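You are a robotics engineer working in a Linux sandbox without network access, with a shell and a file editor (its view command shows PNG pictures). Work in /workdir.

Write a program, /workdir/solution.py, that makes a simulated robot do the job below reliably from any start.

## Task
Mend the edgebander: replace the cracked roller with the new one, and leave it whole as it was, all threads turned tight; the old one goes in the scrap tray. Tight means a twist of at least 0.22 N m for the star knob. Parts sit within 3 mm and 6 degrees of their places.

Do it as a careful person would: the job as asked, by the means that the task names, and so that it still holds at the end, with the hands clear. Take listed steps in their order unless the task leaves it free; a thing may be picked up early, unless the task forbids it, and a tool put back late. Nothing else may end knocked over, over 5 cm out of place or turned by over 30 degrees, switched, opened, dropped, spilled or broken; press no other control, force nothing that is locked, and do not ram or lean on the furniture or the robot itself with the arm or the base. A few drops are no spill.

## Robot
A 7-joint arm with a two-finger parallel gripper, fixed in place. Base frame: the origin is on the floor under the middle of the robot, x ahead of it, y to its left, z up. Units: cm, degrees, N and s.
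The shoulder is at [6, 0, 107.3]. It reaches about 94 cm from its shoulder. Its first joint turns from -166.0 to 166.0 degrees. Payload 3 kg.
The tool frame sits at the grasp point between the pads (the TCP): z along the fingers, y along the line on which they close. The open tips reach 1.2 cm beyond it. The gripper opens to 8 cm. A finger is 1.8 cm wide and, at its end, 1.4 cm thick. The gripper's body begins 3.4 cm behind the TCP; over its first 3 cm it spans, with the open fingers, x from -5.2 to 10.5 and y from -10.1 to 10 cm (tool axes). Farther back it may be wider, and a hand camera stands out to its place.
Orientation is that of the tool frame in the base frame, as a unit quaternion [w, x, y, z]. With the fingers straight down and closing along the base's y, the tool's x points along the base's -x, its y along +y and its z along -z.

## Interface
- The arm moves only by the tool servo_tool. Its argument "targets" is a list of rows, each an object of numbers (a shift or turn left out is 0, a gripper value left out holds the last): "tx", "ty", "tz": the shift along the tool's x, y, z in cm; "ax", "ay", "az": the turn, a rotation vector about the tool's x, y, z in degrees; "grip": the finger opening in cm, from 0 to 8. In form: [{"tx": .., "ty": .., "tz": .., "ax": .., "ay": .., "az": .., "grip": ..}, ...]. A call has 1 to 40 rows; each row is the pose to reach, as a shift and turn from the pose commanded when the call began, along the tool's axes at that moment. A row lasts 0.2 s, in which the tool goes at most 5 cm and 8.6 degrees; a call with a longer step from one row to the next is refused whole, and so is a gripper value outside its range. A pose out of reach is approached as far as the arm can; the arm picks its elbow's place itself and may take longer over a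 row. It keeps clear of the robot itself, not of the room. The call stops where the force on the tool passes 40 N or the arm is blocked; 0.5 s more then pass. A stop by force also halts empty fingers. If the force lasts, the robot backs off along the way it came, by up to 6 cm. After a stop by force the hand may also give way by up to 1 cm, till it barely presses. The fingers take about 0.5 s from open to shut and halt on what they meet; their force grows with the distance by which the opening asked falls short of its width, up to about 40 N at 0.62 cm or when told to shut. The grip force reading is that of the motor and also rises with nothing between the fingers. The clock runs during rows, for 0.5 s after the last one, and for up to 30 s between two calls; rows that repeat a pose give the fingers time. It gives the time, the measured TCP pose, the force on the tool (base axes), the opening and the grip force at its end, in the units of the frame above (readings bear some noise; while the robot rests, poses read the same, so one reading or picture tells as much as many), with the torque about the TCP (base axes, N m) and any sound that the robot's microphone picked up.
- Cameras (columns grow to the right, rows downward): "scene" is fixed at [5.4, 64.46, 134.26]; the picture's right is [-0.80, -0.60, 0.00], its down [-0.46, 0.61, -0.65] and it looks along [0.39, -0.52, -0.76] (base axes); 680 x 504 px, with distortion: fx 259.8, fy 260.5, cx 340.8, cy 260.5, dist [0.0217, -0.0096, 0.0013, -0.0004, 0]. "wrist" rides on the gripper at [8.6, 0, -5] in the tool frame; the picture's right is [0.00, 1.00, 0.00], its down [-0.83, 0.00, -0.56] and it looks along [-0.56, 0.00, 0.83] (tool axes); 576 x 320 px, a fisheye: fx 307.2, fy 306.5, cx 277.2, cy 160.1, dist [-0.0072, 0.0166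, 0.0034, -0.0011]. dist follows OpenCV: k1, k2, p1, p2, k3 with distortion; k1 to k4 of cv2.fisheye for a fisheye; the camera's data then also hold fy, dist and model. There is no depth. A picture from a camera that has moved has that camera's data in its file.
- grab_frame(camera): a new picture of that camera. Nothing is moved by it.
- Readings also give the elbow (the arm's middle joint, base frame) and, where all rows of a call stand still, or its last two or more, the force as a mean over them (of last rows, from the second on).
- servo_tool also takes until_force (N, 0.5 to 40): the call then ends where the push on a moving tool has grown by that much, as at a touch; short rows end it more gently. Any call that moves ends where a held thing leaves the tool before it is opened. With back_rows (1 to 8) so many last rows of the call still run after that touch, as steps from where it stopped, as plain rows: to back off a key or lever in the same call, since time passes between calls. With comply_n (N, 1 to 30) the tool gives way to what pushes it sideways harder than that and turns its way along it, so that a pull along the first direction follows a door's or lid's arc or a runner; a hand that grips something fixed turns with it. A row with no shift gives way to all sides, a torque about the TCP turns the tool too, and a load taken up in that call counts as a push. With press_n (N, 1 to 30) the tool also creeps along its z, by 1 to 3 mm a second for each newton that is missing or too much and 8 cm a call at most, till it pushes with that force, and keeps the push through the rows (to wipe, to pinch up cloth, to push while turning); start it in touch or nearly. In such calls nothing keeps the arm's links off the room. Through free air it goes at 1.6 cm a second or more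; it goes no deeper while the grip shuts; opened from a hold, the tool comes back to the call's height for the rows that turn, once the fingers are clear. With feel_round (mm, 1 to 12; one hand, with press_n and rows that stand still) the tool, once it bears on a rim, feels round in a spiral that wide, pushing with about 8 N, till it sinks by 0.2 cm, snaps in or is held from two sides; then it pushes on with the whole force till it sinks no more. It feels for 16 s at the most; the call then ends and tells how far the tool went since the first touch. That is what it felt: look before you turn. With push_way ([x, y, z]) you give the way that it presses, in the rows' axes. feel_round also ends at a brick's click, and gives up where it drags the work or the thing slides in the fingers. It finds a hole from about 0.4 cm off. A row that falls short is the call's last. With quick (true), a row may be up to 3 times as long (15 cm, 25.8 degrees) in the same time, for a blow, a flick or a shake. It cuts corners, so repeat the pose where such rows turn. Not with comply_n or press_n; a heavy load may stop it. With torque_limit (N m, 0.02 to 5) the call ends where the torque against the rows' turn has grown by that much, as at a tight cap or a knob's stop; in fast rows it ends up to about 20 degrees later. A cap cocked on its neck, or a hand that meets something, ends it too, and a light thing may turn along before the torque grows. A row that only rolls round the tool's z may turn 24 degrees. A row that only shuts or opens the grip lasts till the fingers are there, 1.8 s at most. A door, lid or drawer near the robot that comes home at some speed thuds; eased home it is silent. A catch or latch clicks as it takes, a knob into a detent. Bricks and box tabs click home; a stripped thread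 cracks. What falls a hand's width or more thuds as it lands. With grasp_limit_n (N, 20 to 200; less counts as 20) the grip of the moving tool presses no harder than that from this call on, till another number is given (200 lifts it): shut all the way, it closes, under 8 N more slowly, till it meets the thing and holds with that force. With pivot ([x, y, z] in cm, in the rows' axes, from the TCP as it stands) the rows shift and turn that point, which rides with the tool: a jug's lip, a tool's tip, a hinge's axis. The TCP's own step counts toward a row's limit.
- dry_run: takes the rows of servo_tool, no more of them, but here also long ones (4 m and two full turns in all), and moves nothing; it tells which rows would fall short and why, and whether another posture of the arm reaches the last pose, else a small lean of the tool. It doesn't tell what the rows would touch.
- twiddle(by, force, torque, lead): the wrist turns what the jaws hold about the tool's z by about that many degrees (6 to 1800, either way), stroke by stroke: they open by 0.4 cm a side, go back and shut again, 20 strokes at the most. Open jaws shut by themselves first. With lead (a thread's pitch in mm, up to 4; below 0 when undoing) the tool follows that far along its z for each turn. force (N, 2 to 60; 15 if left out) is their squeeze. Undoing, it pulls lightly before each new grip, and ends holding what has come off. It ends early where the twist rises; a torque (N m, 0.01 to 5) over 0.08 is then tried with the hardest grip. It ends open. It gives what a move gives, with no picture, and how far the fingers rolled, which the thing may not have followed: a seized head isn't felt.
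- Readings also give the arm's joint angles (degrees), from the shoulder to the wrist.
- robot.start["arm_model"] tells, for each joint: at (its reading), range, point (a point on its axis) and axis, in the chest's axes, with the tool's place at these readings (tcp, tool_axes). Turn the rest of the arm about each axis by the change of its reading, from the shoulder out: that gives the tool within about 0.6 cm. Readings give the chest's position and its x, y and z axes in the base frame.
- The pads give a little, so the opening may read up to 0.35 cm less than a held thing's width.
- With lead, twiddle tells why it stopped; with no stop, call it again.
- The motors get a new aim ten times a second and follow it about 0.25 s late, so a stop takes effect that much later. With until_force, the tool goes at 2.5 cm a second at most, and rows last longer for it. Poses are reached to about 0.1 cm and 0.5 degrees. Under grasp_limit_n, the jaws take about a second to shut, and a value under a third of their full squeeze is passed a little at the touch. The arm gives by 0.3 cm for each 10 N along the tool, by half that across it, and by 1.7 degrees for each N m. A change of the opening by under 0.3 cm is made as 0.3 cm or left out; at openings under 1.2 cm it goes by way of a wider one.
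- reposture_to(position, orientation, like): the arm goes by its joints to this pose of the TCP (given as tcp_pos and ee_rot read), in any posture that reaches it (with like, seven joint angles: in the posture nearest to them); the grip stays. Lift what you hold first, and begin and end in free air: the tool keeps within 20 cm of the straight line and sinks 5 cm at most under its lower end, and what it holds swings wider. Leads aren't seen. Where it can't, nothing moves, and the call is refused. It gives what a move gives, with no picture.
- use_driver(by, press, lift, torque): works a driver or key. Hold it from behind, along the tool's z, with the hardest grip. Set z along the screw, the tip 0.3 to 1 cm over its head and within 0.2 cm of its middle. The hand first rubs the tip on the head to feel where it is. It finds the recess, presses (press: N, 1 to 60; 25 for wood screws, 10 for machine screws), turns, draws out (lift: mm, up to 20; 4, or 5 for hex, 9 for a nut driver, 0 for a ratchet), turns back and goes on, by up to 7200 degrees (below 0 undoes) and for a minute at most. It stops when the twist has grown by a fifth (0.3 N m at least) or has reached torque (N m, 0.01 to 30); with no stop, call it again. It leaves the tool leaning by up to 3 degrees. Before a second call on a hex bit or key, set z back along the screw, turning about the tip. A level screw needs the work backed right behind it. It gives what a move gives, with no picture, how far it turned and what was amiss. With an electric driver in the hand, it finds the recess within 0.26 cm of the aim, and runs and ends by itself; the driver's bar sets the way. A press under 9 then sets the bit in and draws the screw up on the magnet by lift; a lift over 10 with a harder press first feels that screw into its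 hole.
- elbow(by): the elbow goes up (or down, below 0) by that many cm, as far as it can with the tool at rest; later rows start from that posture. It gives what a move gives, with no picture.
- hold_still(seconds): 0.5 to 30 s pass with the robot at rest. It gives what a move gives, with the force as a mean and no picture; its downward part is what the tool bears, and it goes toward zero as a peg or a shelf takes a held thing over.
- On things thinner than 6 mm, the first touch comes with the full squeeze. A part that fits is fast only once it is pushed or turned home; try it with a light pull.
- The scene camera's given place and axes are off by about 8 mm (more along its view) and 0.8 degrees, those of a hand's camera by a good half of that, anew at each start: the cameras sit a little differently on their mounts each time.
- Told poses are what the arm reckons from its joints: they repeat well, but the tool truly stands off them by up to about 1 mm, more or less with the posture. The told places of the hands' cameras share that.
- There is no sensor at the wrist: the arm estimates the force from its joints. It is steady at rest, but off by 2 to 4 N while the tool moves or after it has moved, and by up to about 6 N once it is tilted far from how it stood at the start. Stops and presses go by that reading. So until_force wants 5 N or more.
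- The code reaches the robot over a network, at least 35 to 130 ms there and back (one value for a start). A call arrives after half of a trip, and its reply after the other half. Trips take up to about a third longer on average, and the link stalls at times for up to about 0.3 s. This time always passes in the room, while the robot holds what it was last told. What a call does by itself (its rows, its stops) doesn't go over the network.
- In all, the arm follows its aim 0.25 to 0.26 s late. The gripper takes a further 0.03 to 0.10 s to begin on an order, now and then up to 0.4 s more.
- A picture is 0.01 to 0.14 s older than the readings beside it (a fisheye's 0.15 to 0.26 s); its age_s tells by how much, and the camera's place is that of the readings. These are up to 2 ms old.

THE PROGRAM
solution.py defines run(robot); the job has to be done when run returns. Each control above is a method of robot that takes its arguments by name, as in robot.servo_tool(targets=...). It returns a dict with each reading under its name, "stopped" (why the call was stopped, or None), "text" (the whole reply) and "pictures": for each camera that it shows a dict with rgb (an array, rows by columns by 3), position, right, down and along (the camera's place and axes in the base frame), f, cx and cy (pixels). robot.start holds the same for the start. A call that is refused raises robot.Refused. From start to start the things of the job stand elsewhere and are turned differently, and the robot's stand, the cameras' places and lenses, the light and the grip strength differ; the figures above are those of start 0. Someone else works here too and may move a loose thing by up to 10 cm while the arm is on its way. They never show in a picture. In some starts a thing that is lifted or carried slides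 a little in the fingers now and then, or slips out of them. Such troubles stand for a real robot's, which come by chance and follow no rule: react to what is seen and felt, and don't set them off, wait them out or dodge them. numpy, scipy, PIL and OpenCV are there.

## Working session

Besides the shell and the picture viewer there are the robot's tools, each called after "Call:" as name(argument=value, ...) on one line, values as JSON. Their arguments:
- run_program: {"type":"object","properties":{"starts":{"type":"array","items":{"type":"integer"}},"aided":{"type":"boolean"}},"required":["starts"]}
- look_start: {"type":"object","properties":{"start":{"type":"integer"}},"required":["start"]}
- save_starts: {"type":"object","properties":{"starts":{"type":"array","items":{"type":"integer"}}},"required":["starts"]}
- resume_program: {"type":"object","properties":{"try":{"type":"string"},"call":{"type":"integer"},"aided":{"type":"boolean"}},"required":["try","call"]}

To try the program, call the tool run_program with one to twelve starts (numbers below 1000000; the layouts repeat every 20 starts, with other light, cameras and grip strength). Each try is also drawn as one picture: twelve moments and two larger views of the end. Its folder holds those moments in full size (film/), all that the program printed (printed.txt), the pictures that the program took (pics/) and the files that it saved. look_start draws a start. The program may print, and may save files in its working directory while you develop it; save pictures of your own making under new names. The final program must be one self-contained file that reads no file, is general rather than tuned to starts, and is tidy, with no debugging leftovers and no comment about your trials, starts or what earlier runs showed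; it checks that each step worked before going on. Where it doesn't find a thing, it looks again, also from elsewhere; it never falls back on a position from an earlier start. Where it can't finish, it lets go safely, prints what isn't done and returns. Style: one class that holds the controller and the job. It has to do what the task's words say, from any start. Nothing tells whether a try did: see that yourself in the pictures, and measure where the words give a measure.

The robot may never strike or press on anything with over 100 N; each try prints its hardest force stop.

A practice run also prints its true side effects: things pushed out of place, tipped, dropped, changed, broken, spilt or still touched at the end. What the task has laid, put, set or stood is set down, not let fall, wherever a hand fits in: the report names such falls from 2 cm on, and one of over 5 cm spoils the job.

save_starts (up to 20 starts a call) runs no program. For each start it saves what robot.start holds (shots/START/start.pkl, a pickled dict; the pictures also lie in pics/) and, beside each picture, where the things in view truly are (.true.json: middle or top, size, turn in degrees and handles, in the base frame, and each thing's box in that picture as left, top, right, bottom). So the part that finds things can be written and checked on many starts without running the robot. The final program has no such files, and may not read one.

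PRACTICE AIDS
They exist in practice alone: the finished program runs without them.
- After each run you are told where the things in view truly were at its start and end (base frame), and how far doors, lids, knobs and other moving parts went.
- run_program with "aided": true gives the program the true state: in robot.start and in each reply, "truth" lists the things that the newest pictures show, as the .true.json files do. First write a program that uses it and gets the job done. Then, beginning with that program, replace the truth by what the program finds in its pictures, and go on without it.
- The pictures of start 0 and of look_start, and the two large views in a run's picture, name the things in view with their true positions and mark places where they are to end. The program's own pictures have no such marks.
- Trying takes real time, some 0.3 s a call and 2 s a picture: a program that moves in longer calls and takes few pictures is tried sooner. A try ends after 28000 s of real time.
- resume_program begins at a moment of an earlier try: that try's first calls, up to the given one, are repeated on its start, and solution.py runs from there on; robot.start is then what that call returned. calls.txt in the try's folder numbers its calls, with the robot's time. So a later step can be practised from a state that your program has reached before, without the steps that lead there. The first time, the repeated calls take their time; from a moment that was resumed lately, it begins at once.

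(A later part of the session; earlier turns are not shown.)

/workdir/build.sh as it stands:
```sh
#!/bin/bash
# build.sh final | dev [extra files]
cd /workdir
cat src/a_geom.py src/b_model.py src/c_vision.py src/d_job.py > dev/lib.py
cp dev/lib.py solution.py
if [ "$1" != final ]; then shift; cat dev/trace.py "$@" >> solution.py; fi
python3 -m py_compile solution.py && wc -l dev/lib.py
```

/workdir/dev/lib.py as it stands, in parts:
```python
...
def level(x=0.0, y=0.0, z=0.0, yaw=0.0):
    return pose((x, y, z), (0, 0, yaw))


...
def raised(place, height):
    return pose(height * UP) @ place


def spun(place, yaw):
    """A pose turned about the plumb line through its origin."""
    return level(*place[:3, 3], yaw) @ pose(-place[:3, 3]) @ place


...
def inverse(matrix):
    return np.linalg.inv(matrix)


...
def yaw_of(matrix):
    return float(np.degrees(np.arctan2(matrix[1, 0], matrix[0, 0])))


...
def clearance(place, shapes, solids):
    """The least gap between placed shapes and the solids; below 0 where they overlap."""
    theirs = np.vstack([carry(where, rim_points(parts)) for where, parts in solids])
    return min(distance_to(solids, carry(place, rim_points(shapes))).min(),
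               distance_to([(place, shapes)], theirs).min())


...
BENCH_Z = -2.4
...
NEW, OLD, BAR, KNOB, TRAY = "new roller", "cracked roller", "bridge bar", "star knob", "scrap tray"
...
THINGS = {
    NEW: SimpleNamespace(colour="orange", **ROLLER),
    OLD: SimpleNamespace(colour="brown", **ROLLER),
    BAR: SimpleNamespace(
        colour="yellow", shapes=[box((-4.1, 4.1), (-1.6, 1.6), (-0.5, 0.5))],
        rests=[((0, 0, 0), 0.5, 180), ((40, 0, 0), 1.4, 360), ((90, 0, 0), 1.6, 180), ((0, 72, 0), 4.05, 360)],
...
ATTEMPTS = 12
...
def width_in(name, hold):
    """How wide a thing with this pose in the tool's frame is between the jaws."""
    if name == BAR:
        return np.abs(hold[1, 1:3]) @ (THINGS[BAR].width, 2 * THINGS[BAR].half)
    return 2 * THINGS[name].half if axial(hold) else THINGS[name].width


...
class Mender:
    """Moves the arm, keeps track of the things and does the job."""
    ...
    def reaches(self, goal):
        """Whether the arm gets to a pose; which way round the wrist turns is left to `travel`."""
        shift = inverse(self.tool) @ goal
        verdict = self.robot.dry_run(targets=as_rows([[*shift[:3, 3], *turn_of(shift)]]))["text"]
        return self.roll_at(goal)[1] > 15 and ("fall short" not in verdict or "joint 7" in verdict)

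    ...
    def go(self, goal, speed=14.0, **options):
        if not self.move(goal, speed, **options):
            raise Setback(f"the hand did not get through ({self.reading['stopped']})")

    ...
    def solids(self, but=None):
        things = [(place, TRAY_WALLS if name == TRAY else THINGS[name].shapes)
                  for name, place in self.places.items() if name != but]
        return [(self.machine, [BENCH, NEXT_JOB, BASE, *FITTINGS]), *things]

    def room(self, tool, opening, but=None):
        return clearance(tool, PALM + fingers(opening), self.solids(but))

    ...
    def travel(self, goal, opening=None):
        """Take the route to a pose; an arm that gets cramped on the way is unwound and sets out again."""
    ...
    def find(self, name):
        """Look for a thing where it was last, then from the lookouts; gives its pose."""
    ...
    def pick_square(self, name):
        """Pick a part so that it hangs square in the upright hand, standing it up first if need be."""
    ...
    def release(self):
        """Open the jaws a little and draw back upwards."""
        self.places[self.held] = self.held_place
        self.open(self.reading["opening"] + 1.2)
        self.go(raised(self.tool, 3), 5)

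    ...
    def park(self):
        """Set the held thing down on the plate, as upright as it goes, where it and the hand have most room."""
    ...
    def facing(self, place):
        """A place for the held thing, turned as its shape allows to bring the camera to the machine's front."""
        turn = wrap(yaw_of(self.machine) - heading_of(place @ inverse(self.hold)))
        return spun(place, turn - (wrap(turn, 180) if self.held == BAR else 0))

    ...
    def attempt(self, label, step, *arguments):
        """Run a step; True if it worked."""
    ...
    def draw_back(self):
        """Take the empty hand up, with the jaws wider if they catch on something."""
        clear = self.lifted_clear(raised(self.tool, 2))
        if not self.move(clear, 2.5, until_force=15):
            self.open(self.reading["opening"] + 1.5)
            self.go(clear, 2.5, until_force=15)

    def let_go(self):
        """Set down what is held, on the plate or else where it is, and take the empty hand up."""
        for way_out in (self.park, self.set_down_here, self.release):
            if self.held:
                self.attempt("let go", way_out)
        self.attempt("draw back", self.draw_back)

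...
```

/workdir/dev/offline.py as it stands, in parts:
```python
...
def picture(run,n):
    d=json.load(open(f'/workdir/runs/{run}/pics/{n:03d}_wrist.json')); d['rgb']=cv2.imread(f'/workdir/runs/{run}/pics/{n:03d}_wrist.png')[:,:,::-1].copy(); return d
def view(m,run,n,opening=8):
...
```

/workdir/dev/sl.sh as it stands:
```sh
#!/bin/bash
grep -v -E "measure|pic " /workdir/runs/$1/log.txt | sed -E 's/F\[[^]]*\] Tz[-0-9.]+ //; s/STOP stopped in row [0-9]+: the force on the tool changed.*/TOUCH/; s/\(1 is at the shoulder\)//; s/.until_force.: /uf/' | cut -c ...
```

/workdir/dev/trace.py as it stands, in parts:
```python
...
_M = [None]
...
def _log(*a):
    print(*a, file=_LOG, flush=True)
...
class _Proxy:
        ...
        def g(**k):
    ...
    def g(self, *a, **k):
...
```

```bash
cd /workdir; for r in 105 106 107; do echo == $r; dev/sl.sh ${r}_start613471 1,14p 150; done
```

```text
== 105
pick [star knob]
find [star knob]
      #1 servo t528  (-6.55 -9.70 11.06 y8.5 t8.0) o7.99 q [-84, -24, 114, 138, -132, -33, 119]  
      #2 servo t528 {uf15} (-6.55 -9.68 11.05 y8.6 t8.0) o7.99 q [-84, -24, 114, 138, -132, -33, 119]  
      #3 servo t532 {uf10} (-4.24 -10.10 16.94 y9.3 t16.8) o7.99 q [-64, -19, 92, 138, -134, -32, 119]  
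      #4 servo t534 {uf10} (-3.98 -10.13 18.24 y9.5 t18.4) o7.99 q [-58, -19, 86, 138, -134, -32, 120]  
      #5 servo t538 {uf10} (-2.68 -10.34 24.41 y10.6 t26.7) o7.99 q [-34, -21, 61, 138, -133, -33, 119]  
      #6 repos t542  (4.76 6.33 29.35 y-45.0 t0.0) o7.99 q [54, -6, 8, 127, 1, 58, 61]  
      #7 servo t544  (-6.25 -9.50 29.37 y-0.0 t0.0) o7.99 q [57, -30, -13, 149, -7, 60, 4]  
      #8 servo t548  (-6.19 -9.48 11.03 y-0.2 t0.0) o7.99 q [57, -5, -15, 160, -3, 25, 0]  
   plan_grasp [(-6.39 -9.56 1.96 y-0.4 t0.0) 5.40]
      #11 servo t549  (-6.20 -9.48 11.03 y-0.2 t0.0) o5.40 q [57, -5, -15, 160, -3, 25, 0]  
      #12 servo t551 {uf10} (-6.39 -9.55 7.46 y-0.7 t0.0) o5.40 q [57, 2, -14, 160, 2, 18, -3]  
      #14 servo t554 {uf8} (-6.33 -9.54 4.37 y-0.3 t0.0) o5.40 q [56, 9, -11, 159, 8, 12, -8]  
== 106
pick [star knob]
find [star knob]
      #1 servo t537  (-6.71 -9.63 10.81 y29.8 t4.0) o7.99 q [-105, -19, 140, 132, -154, -33, 120]  
      #2 servo t538 {uf15} (-6.70 -9.63 10.98 y30.0 t4.1) o7.99 q [-105, -19, 140, 132, -154, -33, 120]  
      #3 servo t542 {uf10} (-4.45 -9.97 16.82 y30.7 t12.7) o7.99 q [-81, -12, 115, 132, -154, -32, 120]  
      #4 servo t543 {uf10} (-4.45 -9.97 16.82 y30.7 t12.7) o7.99 q [-81, -12, 115, 132, -154, -32, 120]  
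      #5 servo t546 {uf10} (-2.96 -10.23 22.94 y32.0 t21.0) o7.99 q [-40, -12, 72, 133, -152, -33, 118]  
      #6 repos t551  (4.81 6.31 29.38 y-45.2 t0.2) o7.99 q [54, -6, 8, 127, 1, 58, 61]  
      #7 servo t554  (-6.28 -9.49 29.38 y-0.2 t0.3) o7.99 q [57, -30, -13, 150, -7, 60, 4]  
      #8 servo t557  (-6.28 -9.56 10.96 y-0.0 t0.3) o7.99 q [57, -5, -15, 160, -4, 25, 0]  
   plan_grasp [(-6.38 -9.58 1.96 y-0.2 t0.0) 5.40]
      #11 servo t558  (-6.28 -9.57 10.96 y0.4 t0.3) o5.40 q [57, -5, -15, 160, -4, 25, 0]  
      #12 servo t561 {uf10} (-6.34 -9.57 7.48 y-0.2 t0.3) o5.40 q [58, 2, -14, 160, 1, 18, -3]  
      #14 servo t563 {uf8} (-6.36 -9.56 4.39 y-0.3 t0.3) o5.40 q [56, 9, -11, 159, 9, 13, -9]  
== 107
pick [star knob]
find [star knob]
      #1 servo t655  (-6.37 -9.68 10.78 y0.0 t10.1) o7.99 q [-79, -26, 108, 141, -123, -33, 119]  
      #2 servo t656 {uf15} (-6.36 -9.67 11.00 y0.5 t10.0) o7.99 q [-78, -26, 108, 141, -124, -33, 119]  
      #3 servo t659 {uf10} (-4.26 -10.06 16.47 y0.8 t18.2) o7.99 q [-61, -22, 89, 141, -126, -32, 120]  
      #4 servo t663 {uf10} (-2.75 -10.30 22.63 y1.4 t26.5) o7.99 q [-40, -24, 66, 142, -124, -33, 118]  
      #5 servo t664 {uf10} (-2.67 -10.35 23.55 y1.4 t27.9) o7.99 q [-37, -23, 62, 142, -125, -32, 119]  
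      #6 repos t668  (4.73 6.29 29.33 y-45.0 t0.4) o7.99 q [57, -6, 5, 127, 0, 58, 61]  
      #7 servo t671  (-6.18 -9.38 29.33 y-0.2 t0.5) o7.99 q [56, -29, -12, 149, -6, 60, 4]  
      #8 servo t674  (-6.27 -9.64 11.02 y-0.0 t0.3) o7.99 q [58, -5, -16, 160, -3, 25, 0]  
   plan_grasp [(-6.40 -9.66 1.97 y0.1 t0.0) 5.40]
      #11 servo t676  (-6.28 -9.64 11.01 y-0.0 t0.3) o5.40 q [58, -5, -16, 160, -3, 25, 0]  
      #12 servo t678 {uf10} (-6.35 -9.68 7.46 y-0.2 t0.3) o5.40 q [59, 2, -15, 160, 2, 18, -4]  
      #14 servo t680 {uf8} (-6.36 -9.64 4.42 y0.5 t0.0) o5.40 q [57, 9, -12, 159, 9, 12, -9]  
```

```bash
cd /workdir && cat > dev/campaign3.py <<'E'

def _shift(m, name, rng, on_plate):
    "put the held thing somewhere within 10 cm of where it was, then forget it"
    old, thing = m.old, THINGS[name]
    for _ in range(400):
        a, d = rng.uniform(0, 2 * np.pi), rng.uniform(4, 10)
        x, y = (inverse(m.machine) @ old)[:2, 3] + d * np.array([np.cos(a), np.sin(a)])
        inside = -7.3 < x < 7 and -10.5 < y < 16.5
        if on_plate != inside or not (-16 < x < 11 and -14 < y < 42): continue
        place = m.machine @ level(x, y, thing.half + (0 if on_plate else BENCH_Z), rng.uniform(-80, 80) if name == BAR else 0)
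        if name != BAR: place = spun(place, yaw_of(m.held_place) - yaw_of(place))
        if clearance(raised(place, 0.9), thing.shapes, m.solids()) < 0.85: continue
        if on_plate and name == KNOB and (x > -3 or abs(y) > 9) and rng.random() < 0.7: continue
        if not on_plate and x > -9 and rng.random() < 0.8: continue
        for up in (0, 0.5, 1.0, 1.5):
            tool = raised(place, up + 0.15) @ inverse(m.hold)
            if m.room(tool, width_in(name, m.hold) + 1.3) > 0.15 and m.reaches(tool):
                m.travel(raised(tool, 1)); m.go(tool, 1.5, until_force=8); m.release(); m.draw_back()
                m.places[name] = old
                return "%s to (%.1f %.1f)" % (name, x, y)
    m.park(); return "no spot"

def _rounds(m, name, rng, count, on_plate):
    m.old = m.find(name); m.pick_square(name)
    home = m.old
    for k in range(count):
        m.old = home
        try: label = _shift(m, name, rng, on_plate)
        except Setback as e:
            label = "shift failed: %s" % e; m.let_go()
        _log("ROUND", label); before = m.unwinds
        for n in range(ATTEMPTS):
            if m.attempt(name, lambda: (m.pick_square(name), m.travel(m.facing(raised(m.machine, 11)) @ inverse(m.hold) if name != BAR else m.facing(raised(m.machine @ THINGS[BAR].seat, 6)) @ inverse(m.hold)))):
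                print(label, "ok", n + 1, "unwinds", m.unwinds - before); break
            m.let_go()
        else:
            print(label, "FAILED"); return False
    return True

_unwind = Mender.unwind
def _counted(self): self.unwinds += 1; _log("UNWIND"); _unwind(self)
Mender.unwind, Mender.unwinds = _counted, 0

def run(robot):
    m = Mender(_Proxy(robot)); _M[0] = m
    rng = np.random.default_rng(int(abs(robot.start["tcp_pos"][0]) * 1000))
    def do(*step):
        for _ in range(ATTEMPTS):
            if m.attempt("step", *step): return
            m.let_go()
        raise RuntimeError("step failed")
    do(m.survey); do(m.find, NEW); do(m.find, TRAY); do(m.take_off, KNOB); do(m.take_off, BAR); do(m.scrap_old_roller)
    if not _rounds(m, NEW, rng, 4, False): return
    m.park(); do(m.fit, NEW)
    if not _rounds(m, BAR, rng, 4, True): return
    m.park(); do(m.fit, BAR)
    if not _rounds(m, KNOB, rng, 6, True): return
    m.park(); do(m.fasten_knob); m.let_go(); print("done; unwinds", m.unwinds)
E
./build.sh dev dev/campaign3.py
```

```text
1285 dev/lib.py
```

Call:
run_program(starts=[11,1,14,31], aided=true)

```text
start 11: the program ran to its end; ended at 1746 s after 851 calls; force stops 0; side effects: none; picture: runs/108_start11/film.png
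truly, at the start (base frame, cm): roller middle [-0.5, 56.4, 76.1], turned 128.0 degrees; bridge bar middle [33.3, 39.0, 81.6], turned -45.0 degrees; star knob middle [31.5, 37.2, 83.2], turned -45.0 degrees; cracked roller middle [31.5, 37.2, 78.9], turned -45.0 degrees; scrap top [3.5, 65.8, 74.4], turned -45.0 degrees; edgebander leaflet middle [41.2, 70.5, 87.3], turned -62.0 degrees; screw foot middle [47.2, 23.5, 75.6], turned -45.0 degrees; screw foot middle [53.2, 29.5, 75.6], turned -45.0 degrees; screw foot middle [41.2, 17.5, 75.6], turned -45.0 degrees; screw foot middle [59.2, 35.5, 75.6], turned -45.0 degrees
truly, at the end (base frame, cm): roller middle [31.5, 37.2, 78.9], turned 129.0 degrees; bridge bar middle [33.3, 38.9, 81.6], turned 135.0 degrees; star knob middle [31.5, 37.2, 83.2], turned -171.0 degrees; cracked roller middle [3.5, 65.7, 76.5], turned -45.0 degrees; scrap top [3.5, 65.8, 74.4], turned -45.0 degrees; screw foot middle [47.2, 23.5, 75.6], turned -45.0 degrees; screw foot middle [41.2, 17.5, 75.6], turned -45.0 degrees; screw foot middle [53.2, 29.5, 75.6], turned -45.0 degrees; screw foot middle [59.2, 35.5, 75.6], turned -45.0 degrees; leg socket middle [53.2, 17.6, 75.7], turned -47.0 degrees; leg socket middle [47.2, 11.5, 75.7], turned -51.0 degrees; leg socket middle [59.2, 23.6, 75.7], turned -43.0 degrees; edgebander leaflet middle [41.2, 70.5, 87.3], turned -62.0 degrees; leg socket middle [65.2, 29.6, 75.7], turned -39.0 degrees; scrap tray middle [3.5, 65.8, 75.4], turned -45.0 degrees
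new roller to (-10.3 27.8) ok 1 unwinds 0
Setback in the step 'new roller': the new roller is no longer where it was.
new roller to (-11.6 41.8) ok 2 unwinds 0
new roller to (-14.5 40.6) ok 1 unwinds 0
new roller to (-14.5 32.6) ok 1 unwinds 0
bridge bar to (-6.5 10.7) ok 1 unwinds 0
bridge bar to (-6.4 13.2) ok 1 unwinds 0
bridge bar to (-7.1 -3.0) ok 1 unwinds 0
bridge bar to (-7.3 12.6) ok 1 unwinds 0
star knob to (-6.1 -4.4) ok 1 unwinds 0
star knob to (-7.1 -0.0) ok 1 unwinds 0
star knob to (-4.7 -1.2) ok 1 unwinds 0
star knob to (-4.8 0.1) ok 1 unwinds 0
star knob to (-6.2 -4.4) ok 1 unwinds 0
star knob to (-6.3 -2.0) ok 1 unwinds 0
done; unwinds 0

start 1: the program ran to its end; ended at 784 s after 455 calls; force stops 0; side effects: eb roller on the floor; picture: runs/108_start1/film.png
truly, at the start (base frame, cm): roller middle [12.5, 42.8, 76.1], turned -105.0 degrees; bridge bar middle [36.8, 35.4, 81.6], turned -45.0 degrees; star knob middle [35.1, 33.7, 83.2], turned -45.0 degrees; cracked roller middle [35.1, 33.7, 78.9], turned -45.0 degrees; scrap top [7.0, 62.2, 74.4], turned -45.0 degrees; screw foot middle [44.8, 13.9, 75.6], turned -45.0 degrees; screw foot middle [50.8, 20.0, 75.6], turned -45.0 degrees; screw foot middle [56.8, 26.0, 75.6], turned -45.0 degrees; leg socket middle [50.7, 8.0, 75.7], turned -51.0 degrees; leg socket middle [56.7, 14.0, 75.7], turned -47.0 degrees; leg socket middle [62.7, 20.0, 75.7], turned -43.0 degrees; screw foot middle [62.8, 32.0, 75.6], turned -45.0 degrees
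truly, at the end (base frame, cm): bridge bar middle [28.0, 32.1, 76.9], turned -65.0 degrees; star knob middle [37.4, 22.5, 77.5], turned 105.0 degrees; cracked roller middle [6.9, 62.3, 76.5], turned 8.0 degrees; scrap top [6.9, 62.4, 74.4], turned -45.0 degrees; screw foot middle [44.8, 13.9, 75.6], turned -45.0 degrees
Setback in the step 'step': the cracked roller slipped out of the fingers.
Setback in the step 'new roller': the new roller is nowhere to be seen.
Setback in the step 'new roller': the new roller is nowhere to be seen.
Setback in the step 'new roller': the new roller is nowhere to be seen.
Setback in the step 'new roller': the new roller is nowhere to be seen.
Setback in the step 'new roller': the new roller is nowhere to be seen.
Setback in the step 'new roller': the new roller is nowhere to be seen.
Setback in the step 'new roller': the new roller is nowhere to be seen.
Setback in the step 'new roller': the new roller is nowhere to be seen.
Setback in the step 'new roller': the new roller is nowhere to be seen.
Setback in the step 'new roller': the new roller is nowhere to be seen.
Setback in the step 'new roller': the new roller is nowhere to be seen.
Setback in the step 'new roller': the new roller is nowhere to be seen.
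new roller to (-16.0 28.8) FAILED

start 14: the program ran to its end; ended at 1585 s after 803 calls; force stops 0; side effects: none; picture: runs/108_start14/film.png
truly, at the start (base frame, cm): roller middle [29.6, 42.9, 76.1], turned -10.0 degrees; bridge bar middle [47.4, 24.8, 81.6], turned -45.0 degrees; star knob middle [45.7, 23.1, 83.2], turned -45.0 degrees; cracked roller middle [45.7, 23.1, 78.9], turned -45.0 degrees; scrap top [17.7, 51.6, 74.4], turned -45.0 degrees; scrap tray middle [17.7, 51.6, 75.4], turned -45.0 degrees
truly, at the end (base frame, cm): roller middle [45.7, 23.0, 78.9], turned -57.0 degrees; bridge bar middle [47.4, 24.8, 81.6], turned 135.0 degrees; star knob middle [45.7, 23.1, 83.2], turned 74.0 degrees; cracked roller middle [17.7, 51.7, 76.5], turned -45.0 degrees; scrap top [17.7, 51.6, 74.4], turned -45.0 degrees; screw foot middle [61.4, 9.4, 75.6], turned -45.0 degrees; screw foot middle [55.4, 3.3, 75.6], turned -45.0 degrees; screw foot middle [67.4, 15.4, 75.6], turned -45.0 degrees; screw foot middle [73.4, 21.4, 75.6], turned -45.0 degrees; leg socket middle [67.3, 3.4, 75.7], turned -47.0 degrees; leg socket middle [61.3, -2.6, 75.7], turned -51.0 degrees; leg socket middle [73.3, 9.4, 75.7], turned -43.0 degrees; edgebander leaflet middle [42.1, 59.3, 87.3], turned -53.0 degrees; leg socket middle [79.3, 15.4, 75.7], turned -39.0 degrees; scrap tray middle [17.7, 51.6, 75.4], turned -45.0 degrees
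new roller to (-6.5 24.1) ok 1 unwinds 0
new roller to (-2.3 28.2) ok 1 unwinds 0
new roller to (6.5 28.6) ok 1 unwinds 0
new roller to (6.4 21.2) ok 1 unwinds 0
bridge bar to (-6.9 10.3) ok 1 unwinds 0
Setback in the step 'bridge bar': the bridge bar slipped out of the fingers.
shift failed: the hand did not get through (stopped in row 4: the force on the tool changed by as much as was asked; the commanded pose now lies on the row's line, as far along as the tool got) ok 2 unwinds 0
bridge bar to (-7.3 -3.1) ok 1 unwinds 0
bridge bar to (-6.3 13.1) ok 1 unwinds 0
star knob to (-5.8 -3.1) ok 1 unwinds 0
star knob to (-5.5 -2.0) ok 1 unwinds 0
star knob to (-7.1 -5.4) ok 1 unwinds 0
star knob to (-7.1 -4.4) ok 1 unwinds 0
star knob to (-7.1 -3.4) ok 1 unwinds 0
star knob to (-6.0 -5.1) ok 1 unwinds 0
done; unwinds 0

start 31: the program ran to its end; ended at 1656 s after 811 calls; force stops 0; side effects: none; picture: runs/108_start31/film.png
truly, at the start (base frame, cm): roller middle [-0.5, 56.4, 76.1], turned 128.0 degrees; bridge bar middle [33.3, 39.0, 81.6], turned -45.0 degrees; star knob middle [31.5, 37.2, 83.2], turned -45.0 degrees; cracked roller middle [31.5, 37.2, 78.9], turned -45.0 degrees; scrap top [3.5, 65.8, 74.4], turned -45.0 degrees; scrap tray middle [3.5, 65.8, 75.4], turned -45.0 degrees
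truly, at the end (base frame, cm): roller middle [31.5, 37.2, 78.9], turned 127.0 degrees; bridge bar middle [33.3, 39.0, 81.6], turned 135.0 degrees; star knob middle [31.5, 37.2, 83.2], turned -109.0 degrees; cracked roller middle [3.5, 65.8, 76.5], turned -45.0 degrees; scrap top [3.5, 65.8, 74.4], turned -45.0 degrees; screw foot middle [47.2, 23.5, 75.6], turned -45.0 degrees; screw foot middle [41.2, 17.5, 75.6], turned -45.0 degrees; screw foot middle [53.2, 29.5, 75.6], turned -45.0 degrees; screw foot middle [59.2, 35.5, 75.6], turned -45.0 degrees; leg socket middle [53.2, 17.6, 75.7], turned -47.0 degrees; leg socket middle [47.2, 11.5, 75.7], turned -51.0 degrees; leg socket middle [59.2, 23.6, 75.7], turned -43.0 degrees; edgebander leaflet middle [41.2, 70.5, 87.3], turned -62.0 degrees; leg socket middle [65.2, 29.6, 75.7], turned -39.0 degrees; scrap tray middle [3.5, 65.8, 75.4], turned -45.0 degrees
new roller to (-10.6 41.9) ok 1 unwinds 0
new roller to (-14.6 34.1) ok 1 unwinds 0
new roller to (-9.0 32.2) ok 1 unwinds 0
new roller to (-13.3 35.6) ok 1 unwinds 0
Setback in the step 'bridge bar': the bridge bar is no longer where it was.
Setback in the step 'bridge bar': the bridge bar lay too close to something.
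bridge bar to (-6.7 11.9) ok 3 unwinds 0
bridge bar to (-7.0 11.8) ok 1 unwinds 0
bridge bar to (-7.3 8.1) ok 1 unwinds 0
bridge bar to (-7.3 10.8) ok 1 unwinds 0
star knob to (-5.3 -4.6) ok 1 unwinds 0
star knob to (-6.6 -5.2) ok 1 unwinds 0
star knob to (-5.7 -2.7) ok 1 unwinds 0
star knob to (-7.2 -1.7) ok 1 unwinds 0
star knob to (-6.5 -3.4) ok 1 unwinds 0
star knob to (-6.9 -0.1) ok 1 unwinds 0
done; unwinds 0
```

```bash
cd /workdir && grep -n -B9 -A8 "^ROUND" runs/108_start1/log.txt | sed -E 's/ Tz[-0-9.]+ q \[[^]]*\]//' | cut -c1-170 | head -30; grep -h "TRUE" runs/108_start1/log.txt | grep -E "TRUE(-HELD)? roller" | tail -3 | cut -c1-200; awk '{ if (length($0) > 120) print FILENAME": "FNR }' src/*.py; grep -h -o -E "q \[[^]]*\]" runs/108_start{11,14,31}/log.txt | tr -d 'q[],' | awk '{for(i=1;i<=7;i++){if(NR==1||$i<lo[i])lo[i]=$i; if(NR==1||$i>hi[i])hi[i]=$i}} END{for(i=1;i<=7;i++)printf "j%d %d..%d  ",i,lo[i],hi[i]; print ""}'
```

```text
276-      #185 servo t436  (-9.56 22.39 1.21 y-14.8 t0.2) o4.07 F[-1.6, -0.5, 2.4]  
277-      #186 servo t437 {'until_force': 15} (-9.59 22.41 2.18 y-14.8 t0.2) o4.07 F[-2.1, -0.3, 0.3]  
278-      #188 servo t438 {'until_force': 15} (-9.52 22.43 2.74 y-14.8 t0.2) o4.07 F[-2.5, -1.3, -0.6]  
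279-      #189 servo t440  (-15.98 28.84 2.74 y-14.8 t0.2) o4.07 F[-1.3, -1.0, 0.9]  
280-      #190 servo t441 {'until_force': 10} (-15.98 28.87 2.22 y-14.8 t0.2) o4.07 F[-0.9, -1.6, 0.4]  
281-      #191 servo t443 {'until_force': 8} (-15.94 28.84 1.41 y-14.8 t0.2) o4.07 F[-2.6, -3.1, 0.6]  
282-      #192 servo t444  (-15.93 28.85 1.30 y-14.8 t0.2) o5.26 F[-2.9, -2.3, 1.0]  heard: thud
283-      #193 servo t445  (-15.94 28.80 4.28 y-14.8 t0.2) o5.26 F[-2.1, -1.5, -0.2]  heard: thud, thud, thud, thud
284-      #194 servo t449 {'until_force': 15} (-15.93 28.80 11.04 y-14.8 t0.2) o5.26 F[-3.2, -1.4, -0.2]  
285:ROUND new roller to (-16.0 28.8)
286-pick [new roller]
287-find [new roller]
288-      #195 servo t450  (-15.93 28.80 11.04 y-14.8 t0.2) o7.96 F[-3.1, -1.3, 0.2]  
289-      #196 servo t451  (-9.50 22.37 11.03 y0.0 t0.2) o7.96 F[-3.2, -1.9, 0.1]  
290-      #197 pic 47 wrist TRUE roller [-126.23   28.9   -74.35] y-1 t90
291-   measure new roller 0.00 (-9.47 22.34 -0.27 y-45.0 t0.0)
292-inspect [new roller (-9.47 22.34 -0.27 y-45.0 t0.0)]
293-      #198 servo t453  (-9.47 18.28 11.04 y0.0 t0.2) o7.96 F[-1.1, -0.5, 0.6]  
      #1 pic 1 scene TRUE roller ([12.5, 42.8, 76.1], -105.0, 0) TRUE bridge bar ([36.8, 35.4, 81.6], -45.0, 0) TRUE star knob ([35.1, 33.7, 83.2], -45.0, 0) TRUE cracked roller ([35.1, 33.7, 78.9], -
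      #197 pic 47 wrist TRUE roller [-126.23   28.9   -74.35] y-1 t90
j1 -116..89  j2 -56..52  j3 -40..148  j4 95..170  j5 -140..109  j6 -31..70  j7 -209..118  
```

```bash
cd /workdir && ./build.sh final && cp solution.py dev/final_v9.py && mkdir -p dev/src_v9 && cp src/*.py dev/src_v9/ && md5sum solution.py && diff dev/final_v8.py solution.py; cat > dev/check.py <<'E'
E
rm dev/check.py
```

```text
1285 dev/lib.py
cca75e36baa2884bda1e3c0d9cda85ad  solution.py
684c684
<     def travel(self, goal, opening=None):
---
>     def take_route(self, goal, opening):
709a710,740
> 
>     def cramped(self):
>         """Whether the wrist has folded over backwards or a rolling joint is wound up close to its stop."""
>         angles, stops = np.array(self.reading["joint angles"]), np.array(self.robot.start["arm_model"]["range"])[:, 1]
>         return angles[5] < 0 or np.any((stops - np.abs(angles))[:5:2] < 12)
> 
>     def unwind(self):
>         """Lift the hand, swing it up from the shoulder and go by the joints to the posture that the arm began in."""
>         start, chest = self.robot.start, np.array(self.reading["chest position"])
>         with suppress(OutOfReach):
>             self.go(self.lifted_clear(self.tool), 2.5, until_force=15)
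>         for _ in range(3):
>             swing = 8 * unit(np.cross(self.tool[:3, 3] - chest, UP))
>             with suppress(OutOfReach):
>                 self.go(pose(chest, swing) @ pose(-chest) @ self.tool, 2.5, until_force=10)
>         if self.among_parts(raised(self.tool, -4)):
>             raise Setback("the arm has no room to unwind")
>         self.work(self.robot.reposture_to, position=start["tcp_pos"], orientation=start["ee_rot"],
>                   like=start["joint angles"])
> 
>     def travel(self, goal, opening=None):
>         """Take the route to a pose; an arm that gets cramped on the way is unwound and sets out again."""
>         try:
>             self.take_route(goal, opening)
>             if self.among_parts(goal) or not self.cramped():
>                 return
>         except OutOfReach:
>             if not self.cramped():
>                 raise
>         self.unwind()
>         self.take_route(goal, opening)
```

Call:
run_program(starts=[613471,55511,148031,267741,333914,412856,579917,640238,788859,871200,954622,29183])

```text
start 613471: the program ran to its end; ended at 726 s after 259 calls; force stops 0; side effects: none; picture: runs/109_start613471/film.png
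truly, at the start (base frame, cm): roller middle [-0.5, 56.4, 76.1], turned 128.0 degrees; bridge bar middle [33.3, 39.0, 81.6], turned -45.0 degrees; star knob middle [31.5, 37.2, 83.2], turned -45.0 degrees; cracked roller middle [31.5, 37.2, 78.9], turned -45.0 degrees; scrap top [3.5, 65.8, 74.4], turned -45.0 degrees; edgebander leaflet middle [41.2, 70.5, 87.3], turned -62.0 degrees; screw foot middle [47.2, 23.5, 75.6], turned -45.0 degrees; screw foot middle [53.2, 29.5, 75.6], turned -45.0 degrees; screw foot middle [41.2, 17.5, 75.6], turned -45.0 degrees; screw foot middle [59.3, 35.5, 75.6], turned -45.0 degrees
truly, at the end (base frame, cm): roller middle [31.5, 37.2, 78.9], turned 128.0 degrees; bridge bar middle [33.3, 39.0, 81.6], turned -45.0 degrees; star knob middle [31.5, 37.2, 83.2], turned 48.0 degrees; cracked roller middle [3.6, 65.9, 76.5], turned -45.0 degrees; scrap top [3.5, 65.8, 74.4], turned -45.0 degrees; scrap tray middle [3.5, 65.8, 75.4], turned -45.0 degrees; edgebander leaflet middle [41.2, 70.5, 87.3], turned -62.0 degrees
Setback in the step 'screw the star knob tight': the star knob is no longer where it was.
The edgebander is mended.

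start 55511: the program ran to its end; ended at 708 s after 231 calls; force stops 0; side effects: none; picture: runs/109_start55511/film.png
truly, at the start (base frame, cm): roller middle [-0.5, 56.4, 76.1], turned 128.0 degrees; bridge bar middle [33.3, 39.0, 81.6], turned -45.0 degrees; star knob middle [31.5, 37.2, 83.2], turned -45.0 degrees; cracked roller middle [31.5, 37.2, 78.9], turned -45.0 degrees; scrap top [3.5, 65.8, 74.4], turned -45.0 degrees; scrap tray middle [3.5, 65.8, 75.4], turned -45.0 degrees; edgebander leaflet middle [41.2, 70.5, 87.3], turned -62.0 degrees
truly, at the end (base frame, cm): roller middle [31.5, 37.2, 78.9], turned 128.0 degrees; bridge bar middle [33.3, 38.9, 81.6], turned -45.0 degrees; star knob middle [31.5, 37.2, 83.2], turned 69.0 degrees; cracked roller middle [3.5, 65.9, 76.5], turned -45.0 degrees; scrap top [3.5, 65.8, 74.4], turned -45.0 degrees; scrap tray middle [3.5, 65.8, 75.4], turned -45.0 degrees; edgebander leaflet middle [41.2, 70.5, 87.3], turned -62.0 degrees
The edgebander is mended.

start 148031: the program ran to its end; ended at 684 s after 226 calls; force stops 0; side effects: none; picture: runs/109_start148031/film.png
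truly, at the start (base frame, cm): roller middle [-0.5, 56.4, 76.1], turned 128.0 degrees; bridge bar middle [33.3, 39.0, 81.6], turned -45.0 degrees; star knob middle [31.5, 37.2, 83.2], turned -45.0 degrees; cracked roller middle [31.5, 37.2, 78.9], turned -45.0 degrees; scrap top [3.5, 65.8, 74.4], turned -45.0 degrees; scrap tray middle [3.5, 65.8, 75.4], turned -45.0 degrees
truly, at the end (base frame, cm): roller middle [31.5, 37.2, 78.9], turned 128.0 degrees; bridge bar middle [33.3, 38.9, 81.6], turned -45.0 degrees; star knob middle [31.5, 37.2, 83.2], turned -48.0 degrees; cracked roller middle [3.5, 65.8, 76.5], turned -45.0 degrees; scrap top [3.5, 65.8, 74.4], turned -45.0 degrees; scrap tray middle [3.5, 65.8, 75.4], turned -45.0 degrees; edgebander leaflet middle [41.2, 70.5, 87.3], turned -62.0 degrees
The edgebander is mended.

start 267741: the program ran to its end; ended at 674 s after 229 calls; force stops 0; side effects: none; picture: runs/109_start267741/film.png
truly, at the start (base frame, cm): roller middle [12.5, 42.8, 76.1], turned -105.0 degrees; bridge bar middle [36.8, 35.4, 81.6], turned -45.0 degrees; star knob middle [35.1, 33.7, 83.2], turned -45.0 degrees; cracked roller middle [35.1, 33.7, 78.9], turned -45.0 degrees; scrap top [7.1, 62.2, 74.4], turned -45.0 degrees; screw foot middle [56.8, 26.0, 75.6], turned -45.0 degrees; screw foot middle [50.8, 19.9, 75.6], turned -45.0 degrees; screw foot middle [62.8, 32.0, 75.6], turned -45.0 degrees; edgebander leaflet middle [37.1, 76.5, 87.3], turned -35.0 degrees; screw foot middle [44.8, 13.9, 75.6], turned -45.0 degrees; leg socket middle [62.7, 20.0, 75.7], turned -43.0 degrees; leg socket middle [56.7, 14.0, 75.7], turned -47.0 degrees; leg socket middle [68.7, 26.0, 75.7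], turned -39.0 degrees; scrap tray middle [7.1, 62.2, 75.4], turned -45.0 degrees
truly, at the end (base frame, cm): roller middle [35.1, 33.6, 78.9], turned -90.0 degrees; bridge bar middle [36.8, 35.4, 81.6], turned -45.0 degrees; star knob middle [35.1, 33.7, 83.2], turned 131.0 degrees; cracked roller middle [7.1, 62.2, 76.5], turned -45.0 degrees; scrap top [7.1, 62.2, 74.4], turned -45.0 degrees; scrap tray middle [7.1, 62.2, 75.4], turned -45.0 degrees; edgebander leaflet middle [37.1, 76.5, 87.3], turned -35.0 degrees
The edgebander is mended.

start 333914: the program ran to its end; ended at 681 s after 222 calls; force stops 0; side effects: none; picture: runs/109_start333914/film.png
truly, at the start (base frame, cm): roller middle [29.6, 42.9, 76.1], turned -10.0 degrees; bridge bar middle [47.4, 24.8, 81.6], turned -45.0 degrees; star knob middle [45.7, 23.1, 83.2], turned -45.0 degrees; cracked roller middle [45.7, 23.1, 78.9], turned -45.0 degrees; scrap top [17.7, 51.6, 74.4], turned -45.0 degrees; scrap tray middle [17.7, 51.6, 75.4], turned -45.0 degrees; edgebander leaflet middle [42.1, 59.3, 87.3], turned -53.0 degrees
truly, at the end (base frame, cm): roller middle [45.7, 23.0, 78.9], turned -10.0 degrees; bridge bar middle [47.4, 24.8, 81.6], turned -45.0 degrees; star knob middle [45.7, 23.1, 83.2], turned 134.0 degrees; cracked roller middle [17.6, 51.6, 76.5], turned -45.0 degrees; scrap top [17.7, 51.6, 74.4], turned -45.0 degrees; scrap tray middle [17.7, 51.6, 75.4], turned -45.0 degrees; edgebander leaflet middle [42.1, 59.3, 87.3], turned -53.0 degrees
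The edgebander is mended.

start 412856: the program ran to its end; ended at 669 s after 233 calls; force stops 0; side effects: none; picture: runs/109_start412856/film.png
truly, at the start (base frame, cm): roller middle [27.8, 32.5, 76.1], turned -41.0 degrees; bridge bar middle [43.9, 35.4, 81.6], turned -45.0 degrees; star knob middle [42.1, 33.7, 83.2], turned -45.0 degrees; cracked roller middle [42.1, 33.7, 78.9], turned -45.0 degrees; scrap top [16.5, 58.9, 74.4], turned 145.0 degrees; screw foot middle [51.8, 13.9, 75.6], turned -45.0 degrees; leg socket middle [57.8, 8.0, 75.7], turned -51.0 degrees; screw foot middle [57.8, 19.9, 75.6], turned -45.0 degrees; leg socket middle [63.8, 14.0, 75.7], turned -47.0 degrees; screw foot middle [63.9, 26.0, 75.6], turned -45.0 degrees; leg socket middle [69.8, 20.0, 75.7], turned -43.0 degrees; screw foot middle [69.9, 32.0, 75.6], turned -45.0 degrees; leg socket middle [75.8, 26.0, 75.7], turned -39.0 degrees
truly, at the end (base frame, cm): roller middle [42.1, 33.7, 78.9], turned -26.0 degrees; bridge bar middle [43.9, 35.4, 81.6], turned -45.0 degrees; star knob middle [42.1, 33.7, 83.2], turned 71.0 degrees; cracked roller middle [16.5, 58.9, 76.5], turned -45.0 degrees; scrap top [16.5, 58.9, 74.4], turned 145.0 degrees; scrap tray middle [16.5, 58.9, 75.4], turned 145.0 degrees; edgebander leaflet middle [48.3, 64.7, 87.3], turned -57.0 degrees
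The edgebander is mended.

start 579917: the program ran to its end; ended at 692 s after 231 calls; force stops 0; side effects: none; picture: runs/109_start579917/film.png
truly, at the start (base frame, cm): roller middle [16.9, 44.4, 76.1], turned -51.0 degrees; bridge bar middle [43.9, 35.4, 81.6], turned -45.0 degrees; star knob middle [42.1, 33.7, 83.2], turned -45.0 degrees; cracked roller middle [42.1, 33.7, 78.9], turned -45.0 degrees; scrap top [14.1, 62.2, 74.4], turned -45.0 degrees; screw foot middle [51.8, 13.9, 75.6], turned -45.0 degrees; screw foot middle [57.8, 19.9, 75.6], turned -45.0 degrees; leg socket middle [57.8, 8.0, 75.7], turned -51.0 degrees; leg socket middle [63.8, 14.0, 75.7], turned -47.0 degrees; screw foot middle [63.9, 26.0, 75.6], turned -45.0 degrees
truly, at the end (base frame, cm): roller middle [42.1, 33.7, 78.9], turned -51.0 degrees; bridge bar middle [43.9, 35.4, 81.6], turned -45.0 degrees; star knob middle [42.1, 33.7, 83.2], turned 72.0 degrees; cracked roller middle [14.3, 62.2, 76.5], turned -45.0 degrees; scrap top [14.1, 62.2, 74.4], turned -45.0 degrees; scrap tray middle [14.1, 62.2, 75.4], turned -45.0 degrees; edgebander leaflet middle [49.8, 71.5, 87.3], turned -36.0 degrees
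The edgebander is mended.

start 640238: the program ran to its end; ended at 695 s after 251 calls; force stops 0; side effects: none; picture: runs/109_start640238/film.png
truly, at the start (base frame, cm): roller middle [39.1, 34.6, 76.1], turned -54.0 degrees; bridge bar middle [54.5, 39.0, 81.6], turned -45.0 degrees; star knob middle [52.8, 37.2, 83.2], turned -45.0 degrees; cracked roller middle [52.8, 37.2, 78.9], turned -45.0 degrees; scrap top [24.7, 65.8, 74.4], turned -45.0 degrees; scrap tray middle [24.7, 65.8, 75.4], turned -45.0 degrees
truly, at the end (base frame, cm): roller middle [52.7, 37.2, 78.9], turned -57.0 degrees; bridge bar middle [54.5, 38.9, 81.6], turned -45.0 degrees; star knob middle [52.7, 37.2, 83.2], turned 134.0 degrees; cracked roller middle [24.7, 65.8, 76.5], turned -46.0 degrees; scrap top [24.7, 65.8, 74.4], turned -45.0 degrees; scrap tray middle [24.7, 65.8, 75.4], turned -45.0 degrees; edgebander leaflet middle [60.0, 68.8, 87.3], turned -54.0 degrees
Setback in the step 'fit the new roller': the new roller is no longer where it was.
The edgebander is mended.

start 788859: the program ran to its end; ended at 726 s after 266 calls; force stops 0; side effects: none; picture: runs/109_start788859/film.png
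truly, at the start (base frame, cm): roller middle [16.3, 44.8, 76.1], turned -88.0 degrees; bridge bar middle [40.4, 39.0, 81.6], turned -45.0 degrees; star knob middle [38.6, 37.2, 83.2], turned -45.0 degrees; cracked roller middle [38.6, 37.2, 78.9], turned -45.0 degrees; scrap top [20.9, 58.3, 74.4], turned -172.0 degrees; screw foot middle [48.3, 17.5, 75.6], turned -45.0 degrees; screw foot middle [54.3, 23.5, 75.6], turned -45.0 degrees; screw foot middle [60.3, 29.5, 75.6], turned -45.0 degrees; leg socket middle [54.2, 11.5, 75.7], turned -51.0 degrees; leg socket middle [60.2, 17.5, 75.7], turned -47.0 degrees
truly, at the end (base frame, cm): roller middle [38.6, 37.2, 78.9], turned -88.0 degrees; bridge bar middle [40.3, 39.0, 81.6], turned -45.0 degrees; star knob middle [38.6, 37.2, 83.2], turned 132.0 degrees; cracked roller middle [21.0, 58.2, 76.5], turned -45.0 degrees; scrap top [20.9, 58.3, 74.4], turned -172.0 degrees; scrap tray middle [20.9, 58.3, 75.4], turned -172.0 degrees; edgebander leaflet middle [44.8, 69.3, 87.3], turned -37.0 degrees
Setback in the step 'fit the bridge bar': the bridge bar slipped out of the fingers.
Setback in the step 'screw the star knob tight': the star knob is no longer where it was.
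The edgebander is mended.

start 871200: the program ran to its end; ended at 664 s after 224 calls; force stops 0; side effects: none; picture: runs/109_start871200/film.png
truly, at the start (base frame, cm): roller middle [14.8, 56.3, 76.1], turned -36.0 degrees; bridge bar middle [40.4, 46.0, 81.6], turned -45.0 degrees; star knob middle [38.6, 44.3, 83.2], turned -45.0 degrees; cracked roller middle [38.6, 44.3, 78.9], turned -45.0 degrees; scrap top [21.0, 65.1, 74.4], turned 125.0 degrees; scrap tray middle [21.0, 65.1, 75.4], turned 125.0 degrees; edgebander leaflet middle [48.4, 73.8, 87.3], turned -27.0 degrees
truly, at the end (base frame, cm): roller middle [38.6, 44.3, 78.9], turned -35.0 degrees; bridge bar middle [40.4, 46.0, 81.6], turned -45.0 degrees; star knob middle [38.6, 44.3, 83.2], turned 133.0 degrees; cracked roller middle [21.0, 65.2, 76.5], turned -45.0 degrees; scrap top [21.0, 65.2, 74.4], turned 125.0 degrees; scrap tray middle [21.0, 65.2, 75.4], turned 125.0 degrees; edgebander leaflet middle [48.4, 73.8, 87.3], turned -27.0 degrees
The edgebander is mended.

start 954622: the program ran to its end; ended at 686 s after 223 calls; force stops 0; side effects: none; picture: runs/109_start954622/film.png
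truly, at the start (base frame, cm): roller middle [26.0, 51.9, 76.1], turned 153.0 degrees; bridge bar middle [47.4, 39.0, 81.6], turned -45.0 degrees; star knob middle [45.7, 37.2, 83.2], turned -45.0 degrees; cracked roller middle [45.7, 37.2, 78.9], turned -45.0 degrees; scrap top [17.7, 65.8, 74.4], turned -45.0 degrees; screw foot middle [55.4, 17.5, 75.6], turned -45.0 degrees
truly, at the end (base frame, cm): roller middle [45.7, 37.2, 78.9], turned 153.0 degrees; bridge bar middle [47.5, 38.9, 81.6], turned -45.0 degrees; star knob middle [45.7, 37.2, 83.2], turned 132.0 degrees; cracked roller middle [17.7, 65.7, 76.5], turned -45.0 degrees; scrap top [17.7, 65.8, 74.4], turned -45.0 degrees; scrap tray middle [17.7, 65.8, 75.4], turned -45.0 degrees; edgebander leaflet middle [59.2, 61.2, 87.3], turned -56.0 degrees
The edgebander is mended.

start 29183: the program ran to its end; ended at 937 s after 526 calls; force stops 4, the hardest at 40 N; side effects: none; picture: runs/109_start29183/film.png
truly, at the start (base frame, cm): roller middle [14.6, 43.3, 76.1], turned -104.0 degrees; bridge bar middle [40.4, 39.0, 81.6], turned -45.0 degrees; star knob middle [38.6, 37.2, 83.2], turned -45.0 degrees; cracked roller middle [38.6, 37.2, 78.9], turned -45.0 degrees; scrap top [12.7, 56.7, 74.4], turned -124.0 degrees; screw foot middle [48.3, 17.5, 75.6], turned -45.0 degrees; screw foot middle [54.3, 23.5, 75.6], turned -45.0 degrees; screw foot middle [60.3, 29.5, 75.6], turned -45.0 degrees
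truly, at the end (base frame, cm): roller middle [38.6, 37.2, 78.9], turned -104.0 degrees; bridge bar middle [40.3, 39.0, 81.6], turned -45.0 degrees; star knob middle [38.6, 37.2, 83.2], turned -106.0 degrees; cracked roller middle [12.7, 56.6, 76.4], turned 45.0 degrees; scrap top [12.7, 56.7, 74.4], turned -124.0 degrees; scrap tray middle [12.7, 56.7, 75.4], turned -124.0 degrees; edgebander leaflet middle [46.2, 68.5, 87.3], turned -43.0 degrees
Setback in the step 'put the cracked roller in the scrap tray': the cracked roller slipped out of the fingers.
Setback in the step 'put the cracked roller in the scrap tray': the cracked roller lay too close to something.
Setback in the step 'put the cracked roller in the scrap tray': the cracked roller lay too close to something.
Setback in the step 'put the cracked roller in the scrap tray': the cracked roller lay too close to something.
Setback in the step 'put the cracked roller in the scrap tray': the cracked roller lay too close to something.
Setback in the step 'put the cracked roller in the scrap tray': the cracked roller lay too close to something.
Setback in the step 'put the cracked roller in the scrap tray': the cracked roller lay too close to something.
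Setback in the step 'put the cracked roller in the scrap tray': the cracked roller lay too close to something.
Setback in the step 'put the cracked roller in the scrap tray': the cracked roller lay too close to something.
The edgebander is mended.
```

View /workdir/runs/109_start29183/film.png

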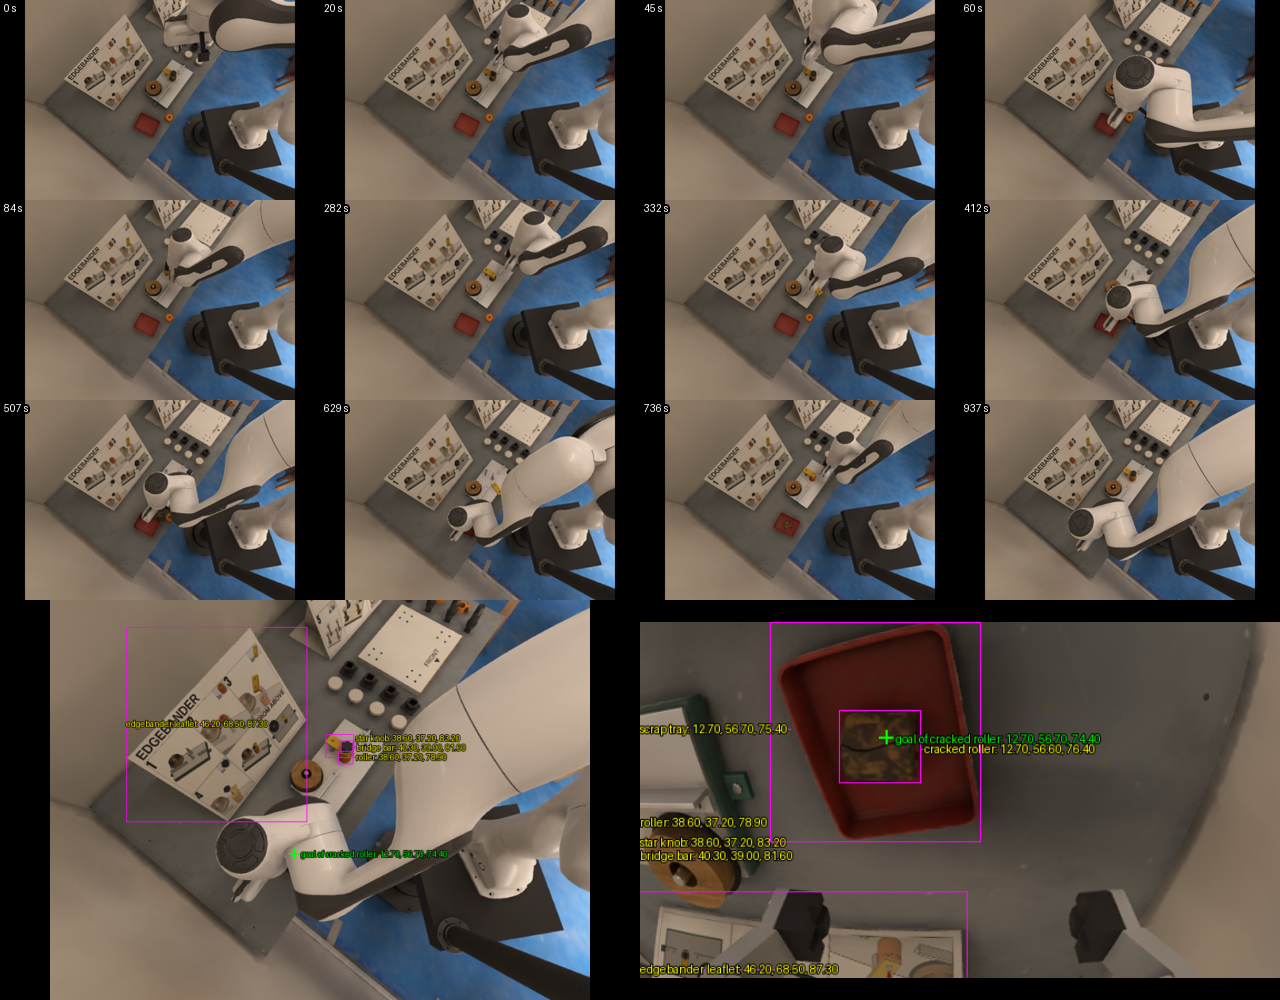

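```bash
cd /workdir && ls runs/109_start29183/pics | grep png | sort -n | sed 's/_wrist.png//; s/_scene.png/s/' | tr '\n' ' '; echo; grep grab runs/109_start29183/calls.txt | awk '{printf "%s ", $1}'
```

```text
000s 000 001s 005 008 012 014 017 019 023 033 034s 037 040 044 045s 048 051 055 060 063 089 093 095 099 101 120 122 124 125 129 131 143 146 148 151 154 156 158 197 199 200 243 246 247 277 279 280 308 310 311 356 358 360 362 364 382 384 385 400 403 404 420 422 424 426 429 434 436 448 456 457 459 460 464 466 475 487 489 490 495 497 507 517 520 524 526 536 554 557 558 560 562 
1 4 7 10 12 14 16 19 27 28 31 33 36 37 40 42 45 50 52 73 76 78 82 84 101 103 105 106 110 112 123 126 128 130 133 135 137 175 177 178 220 222 223 252 254 255 282 284 285 329 331 333 335 337 354 356 357 372 374 375 391 393 395 397 399 404 406 418 425 426 428 429 433 435 444 455 457 458 463 465 474 484 487 491 493 502 517 520 521 523 525 
```

```bash
cd /workdir && python - <<'E'
import cv2, numpy as np
R='runs/109_start29183/pics/'
ims=[]
for n in (158,200,247,280,311,364,385,404,426):
    im=cv2.imread(R+'%03d_wrist.png'%n)[20:300,70:500].copy()
    cv2.putText(im,str(n),(5,20),0,0.7,(0,255,0),2); ims.append(im)
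cv2.imwrite('/tmp/g.png',np.vstack([np.hstack(ims[i:i+3]) for i in range(0,9,3)]))
E
```

```text
(no output)
```

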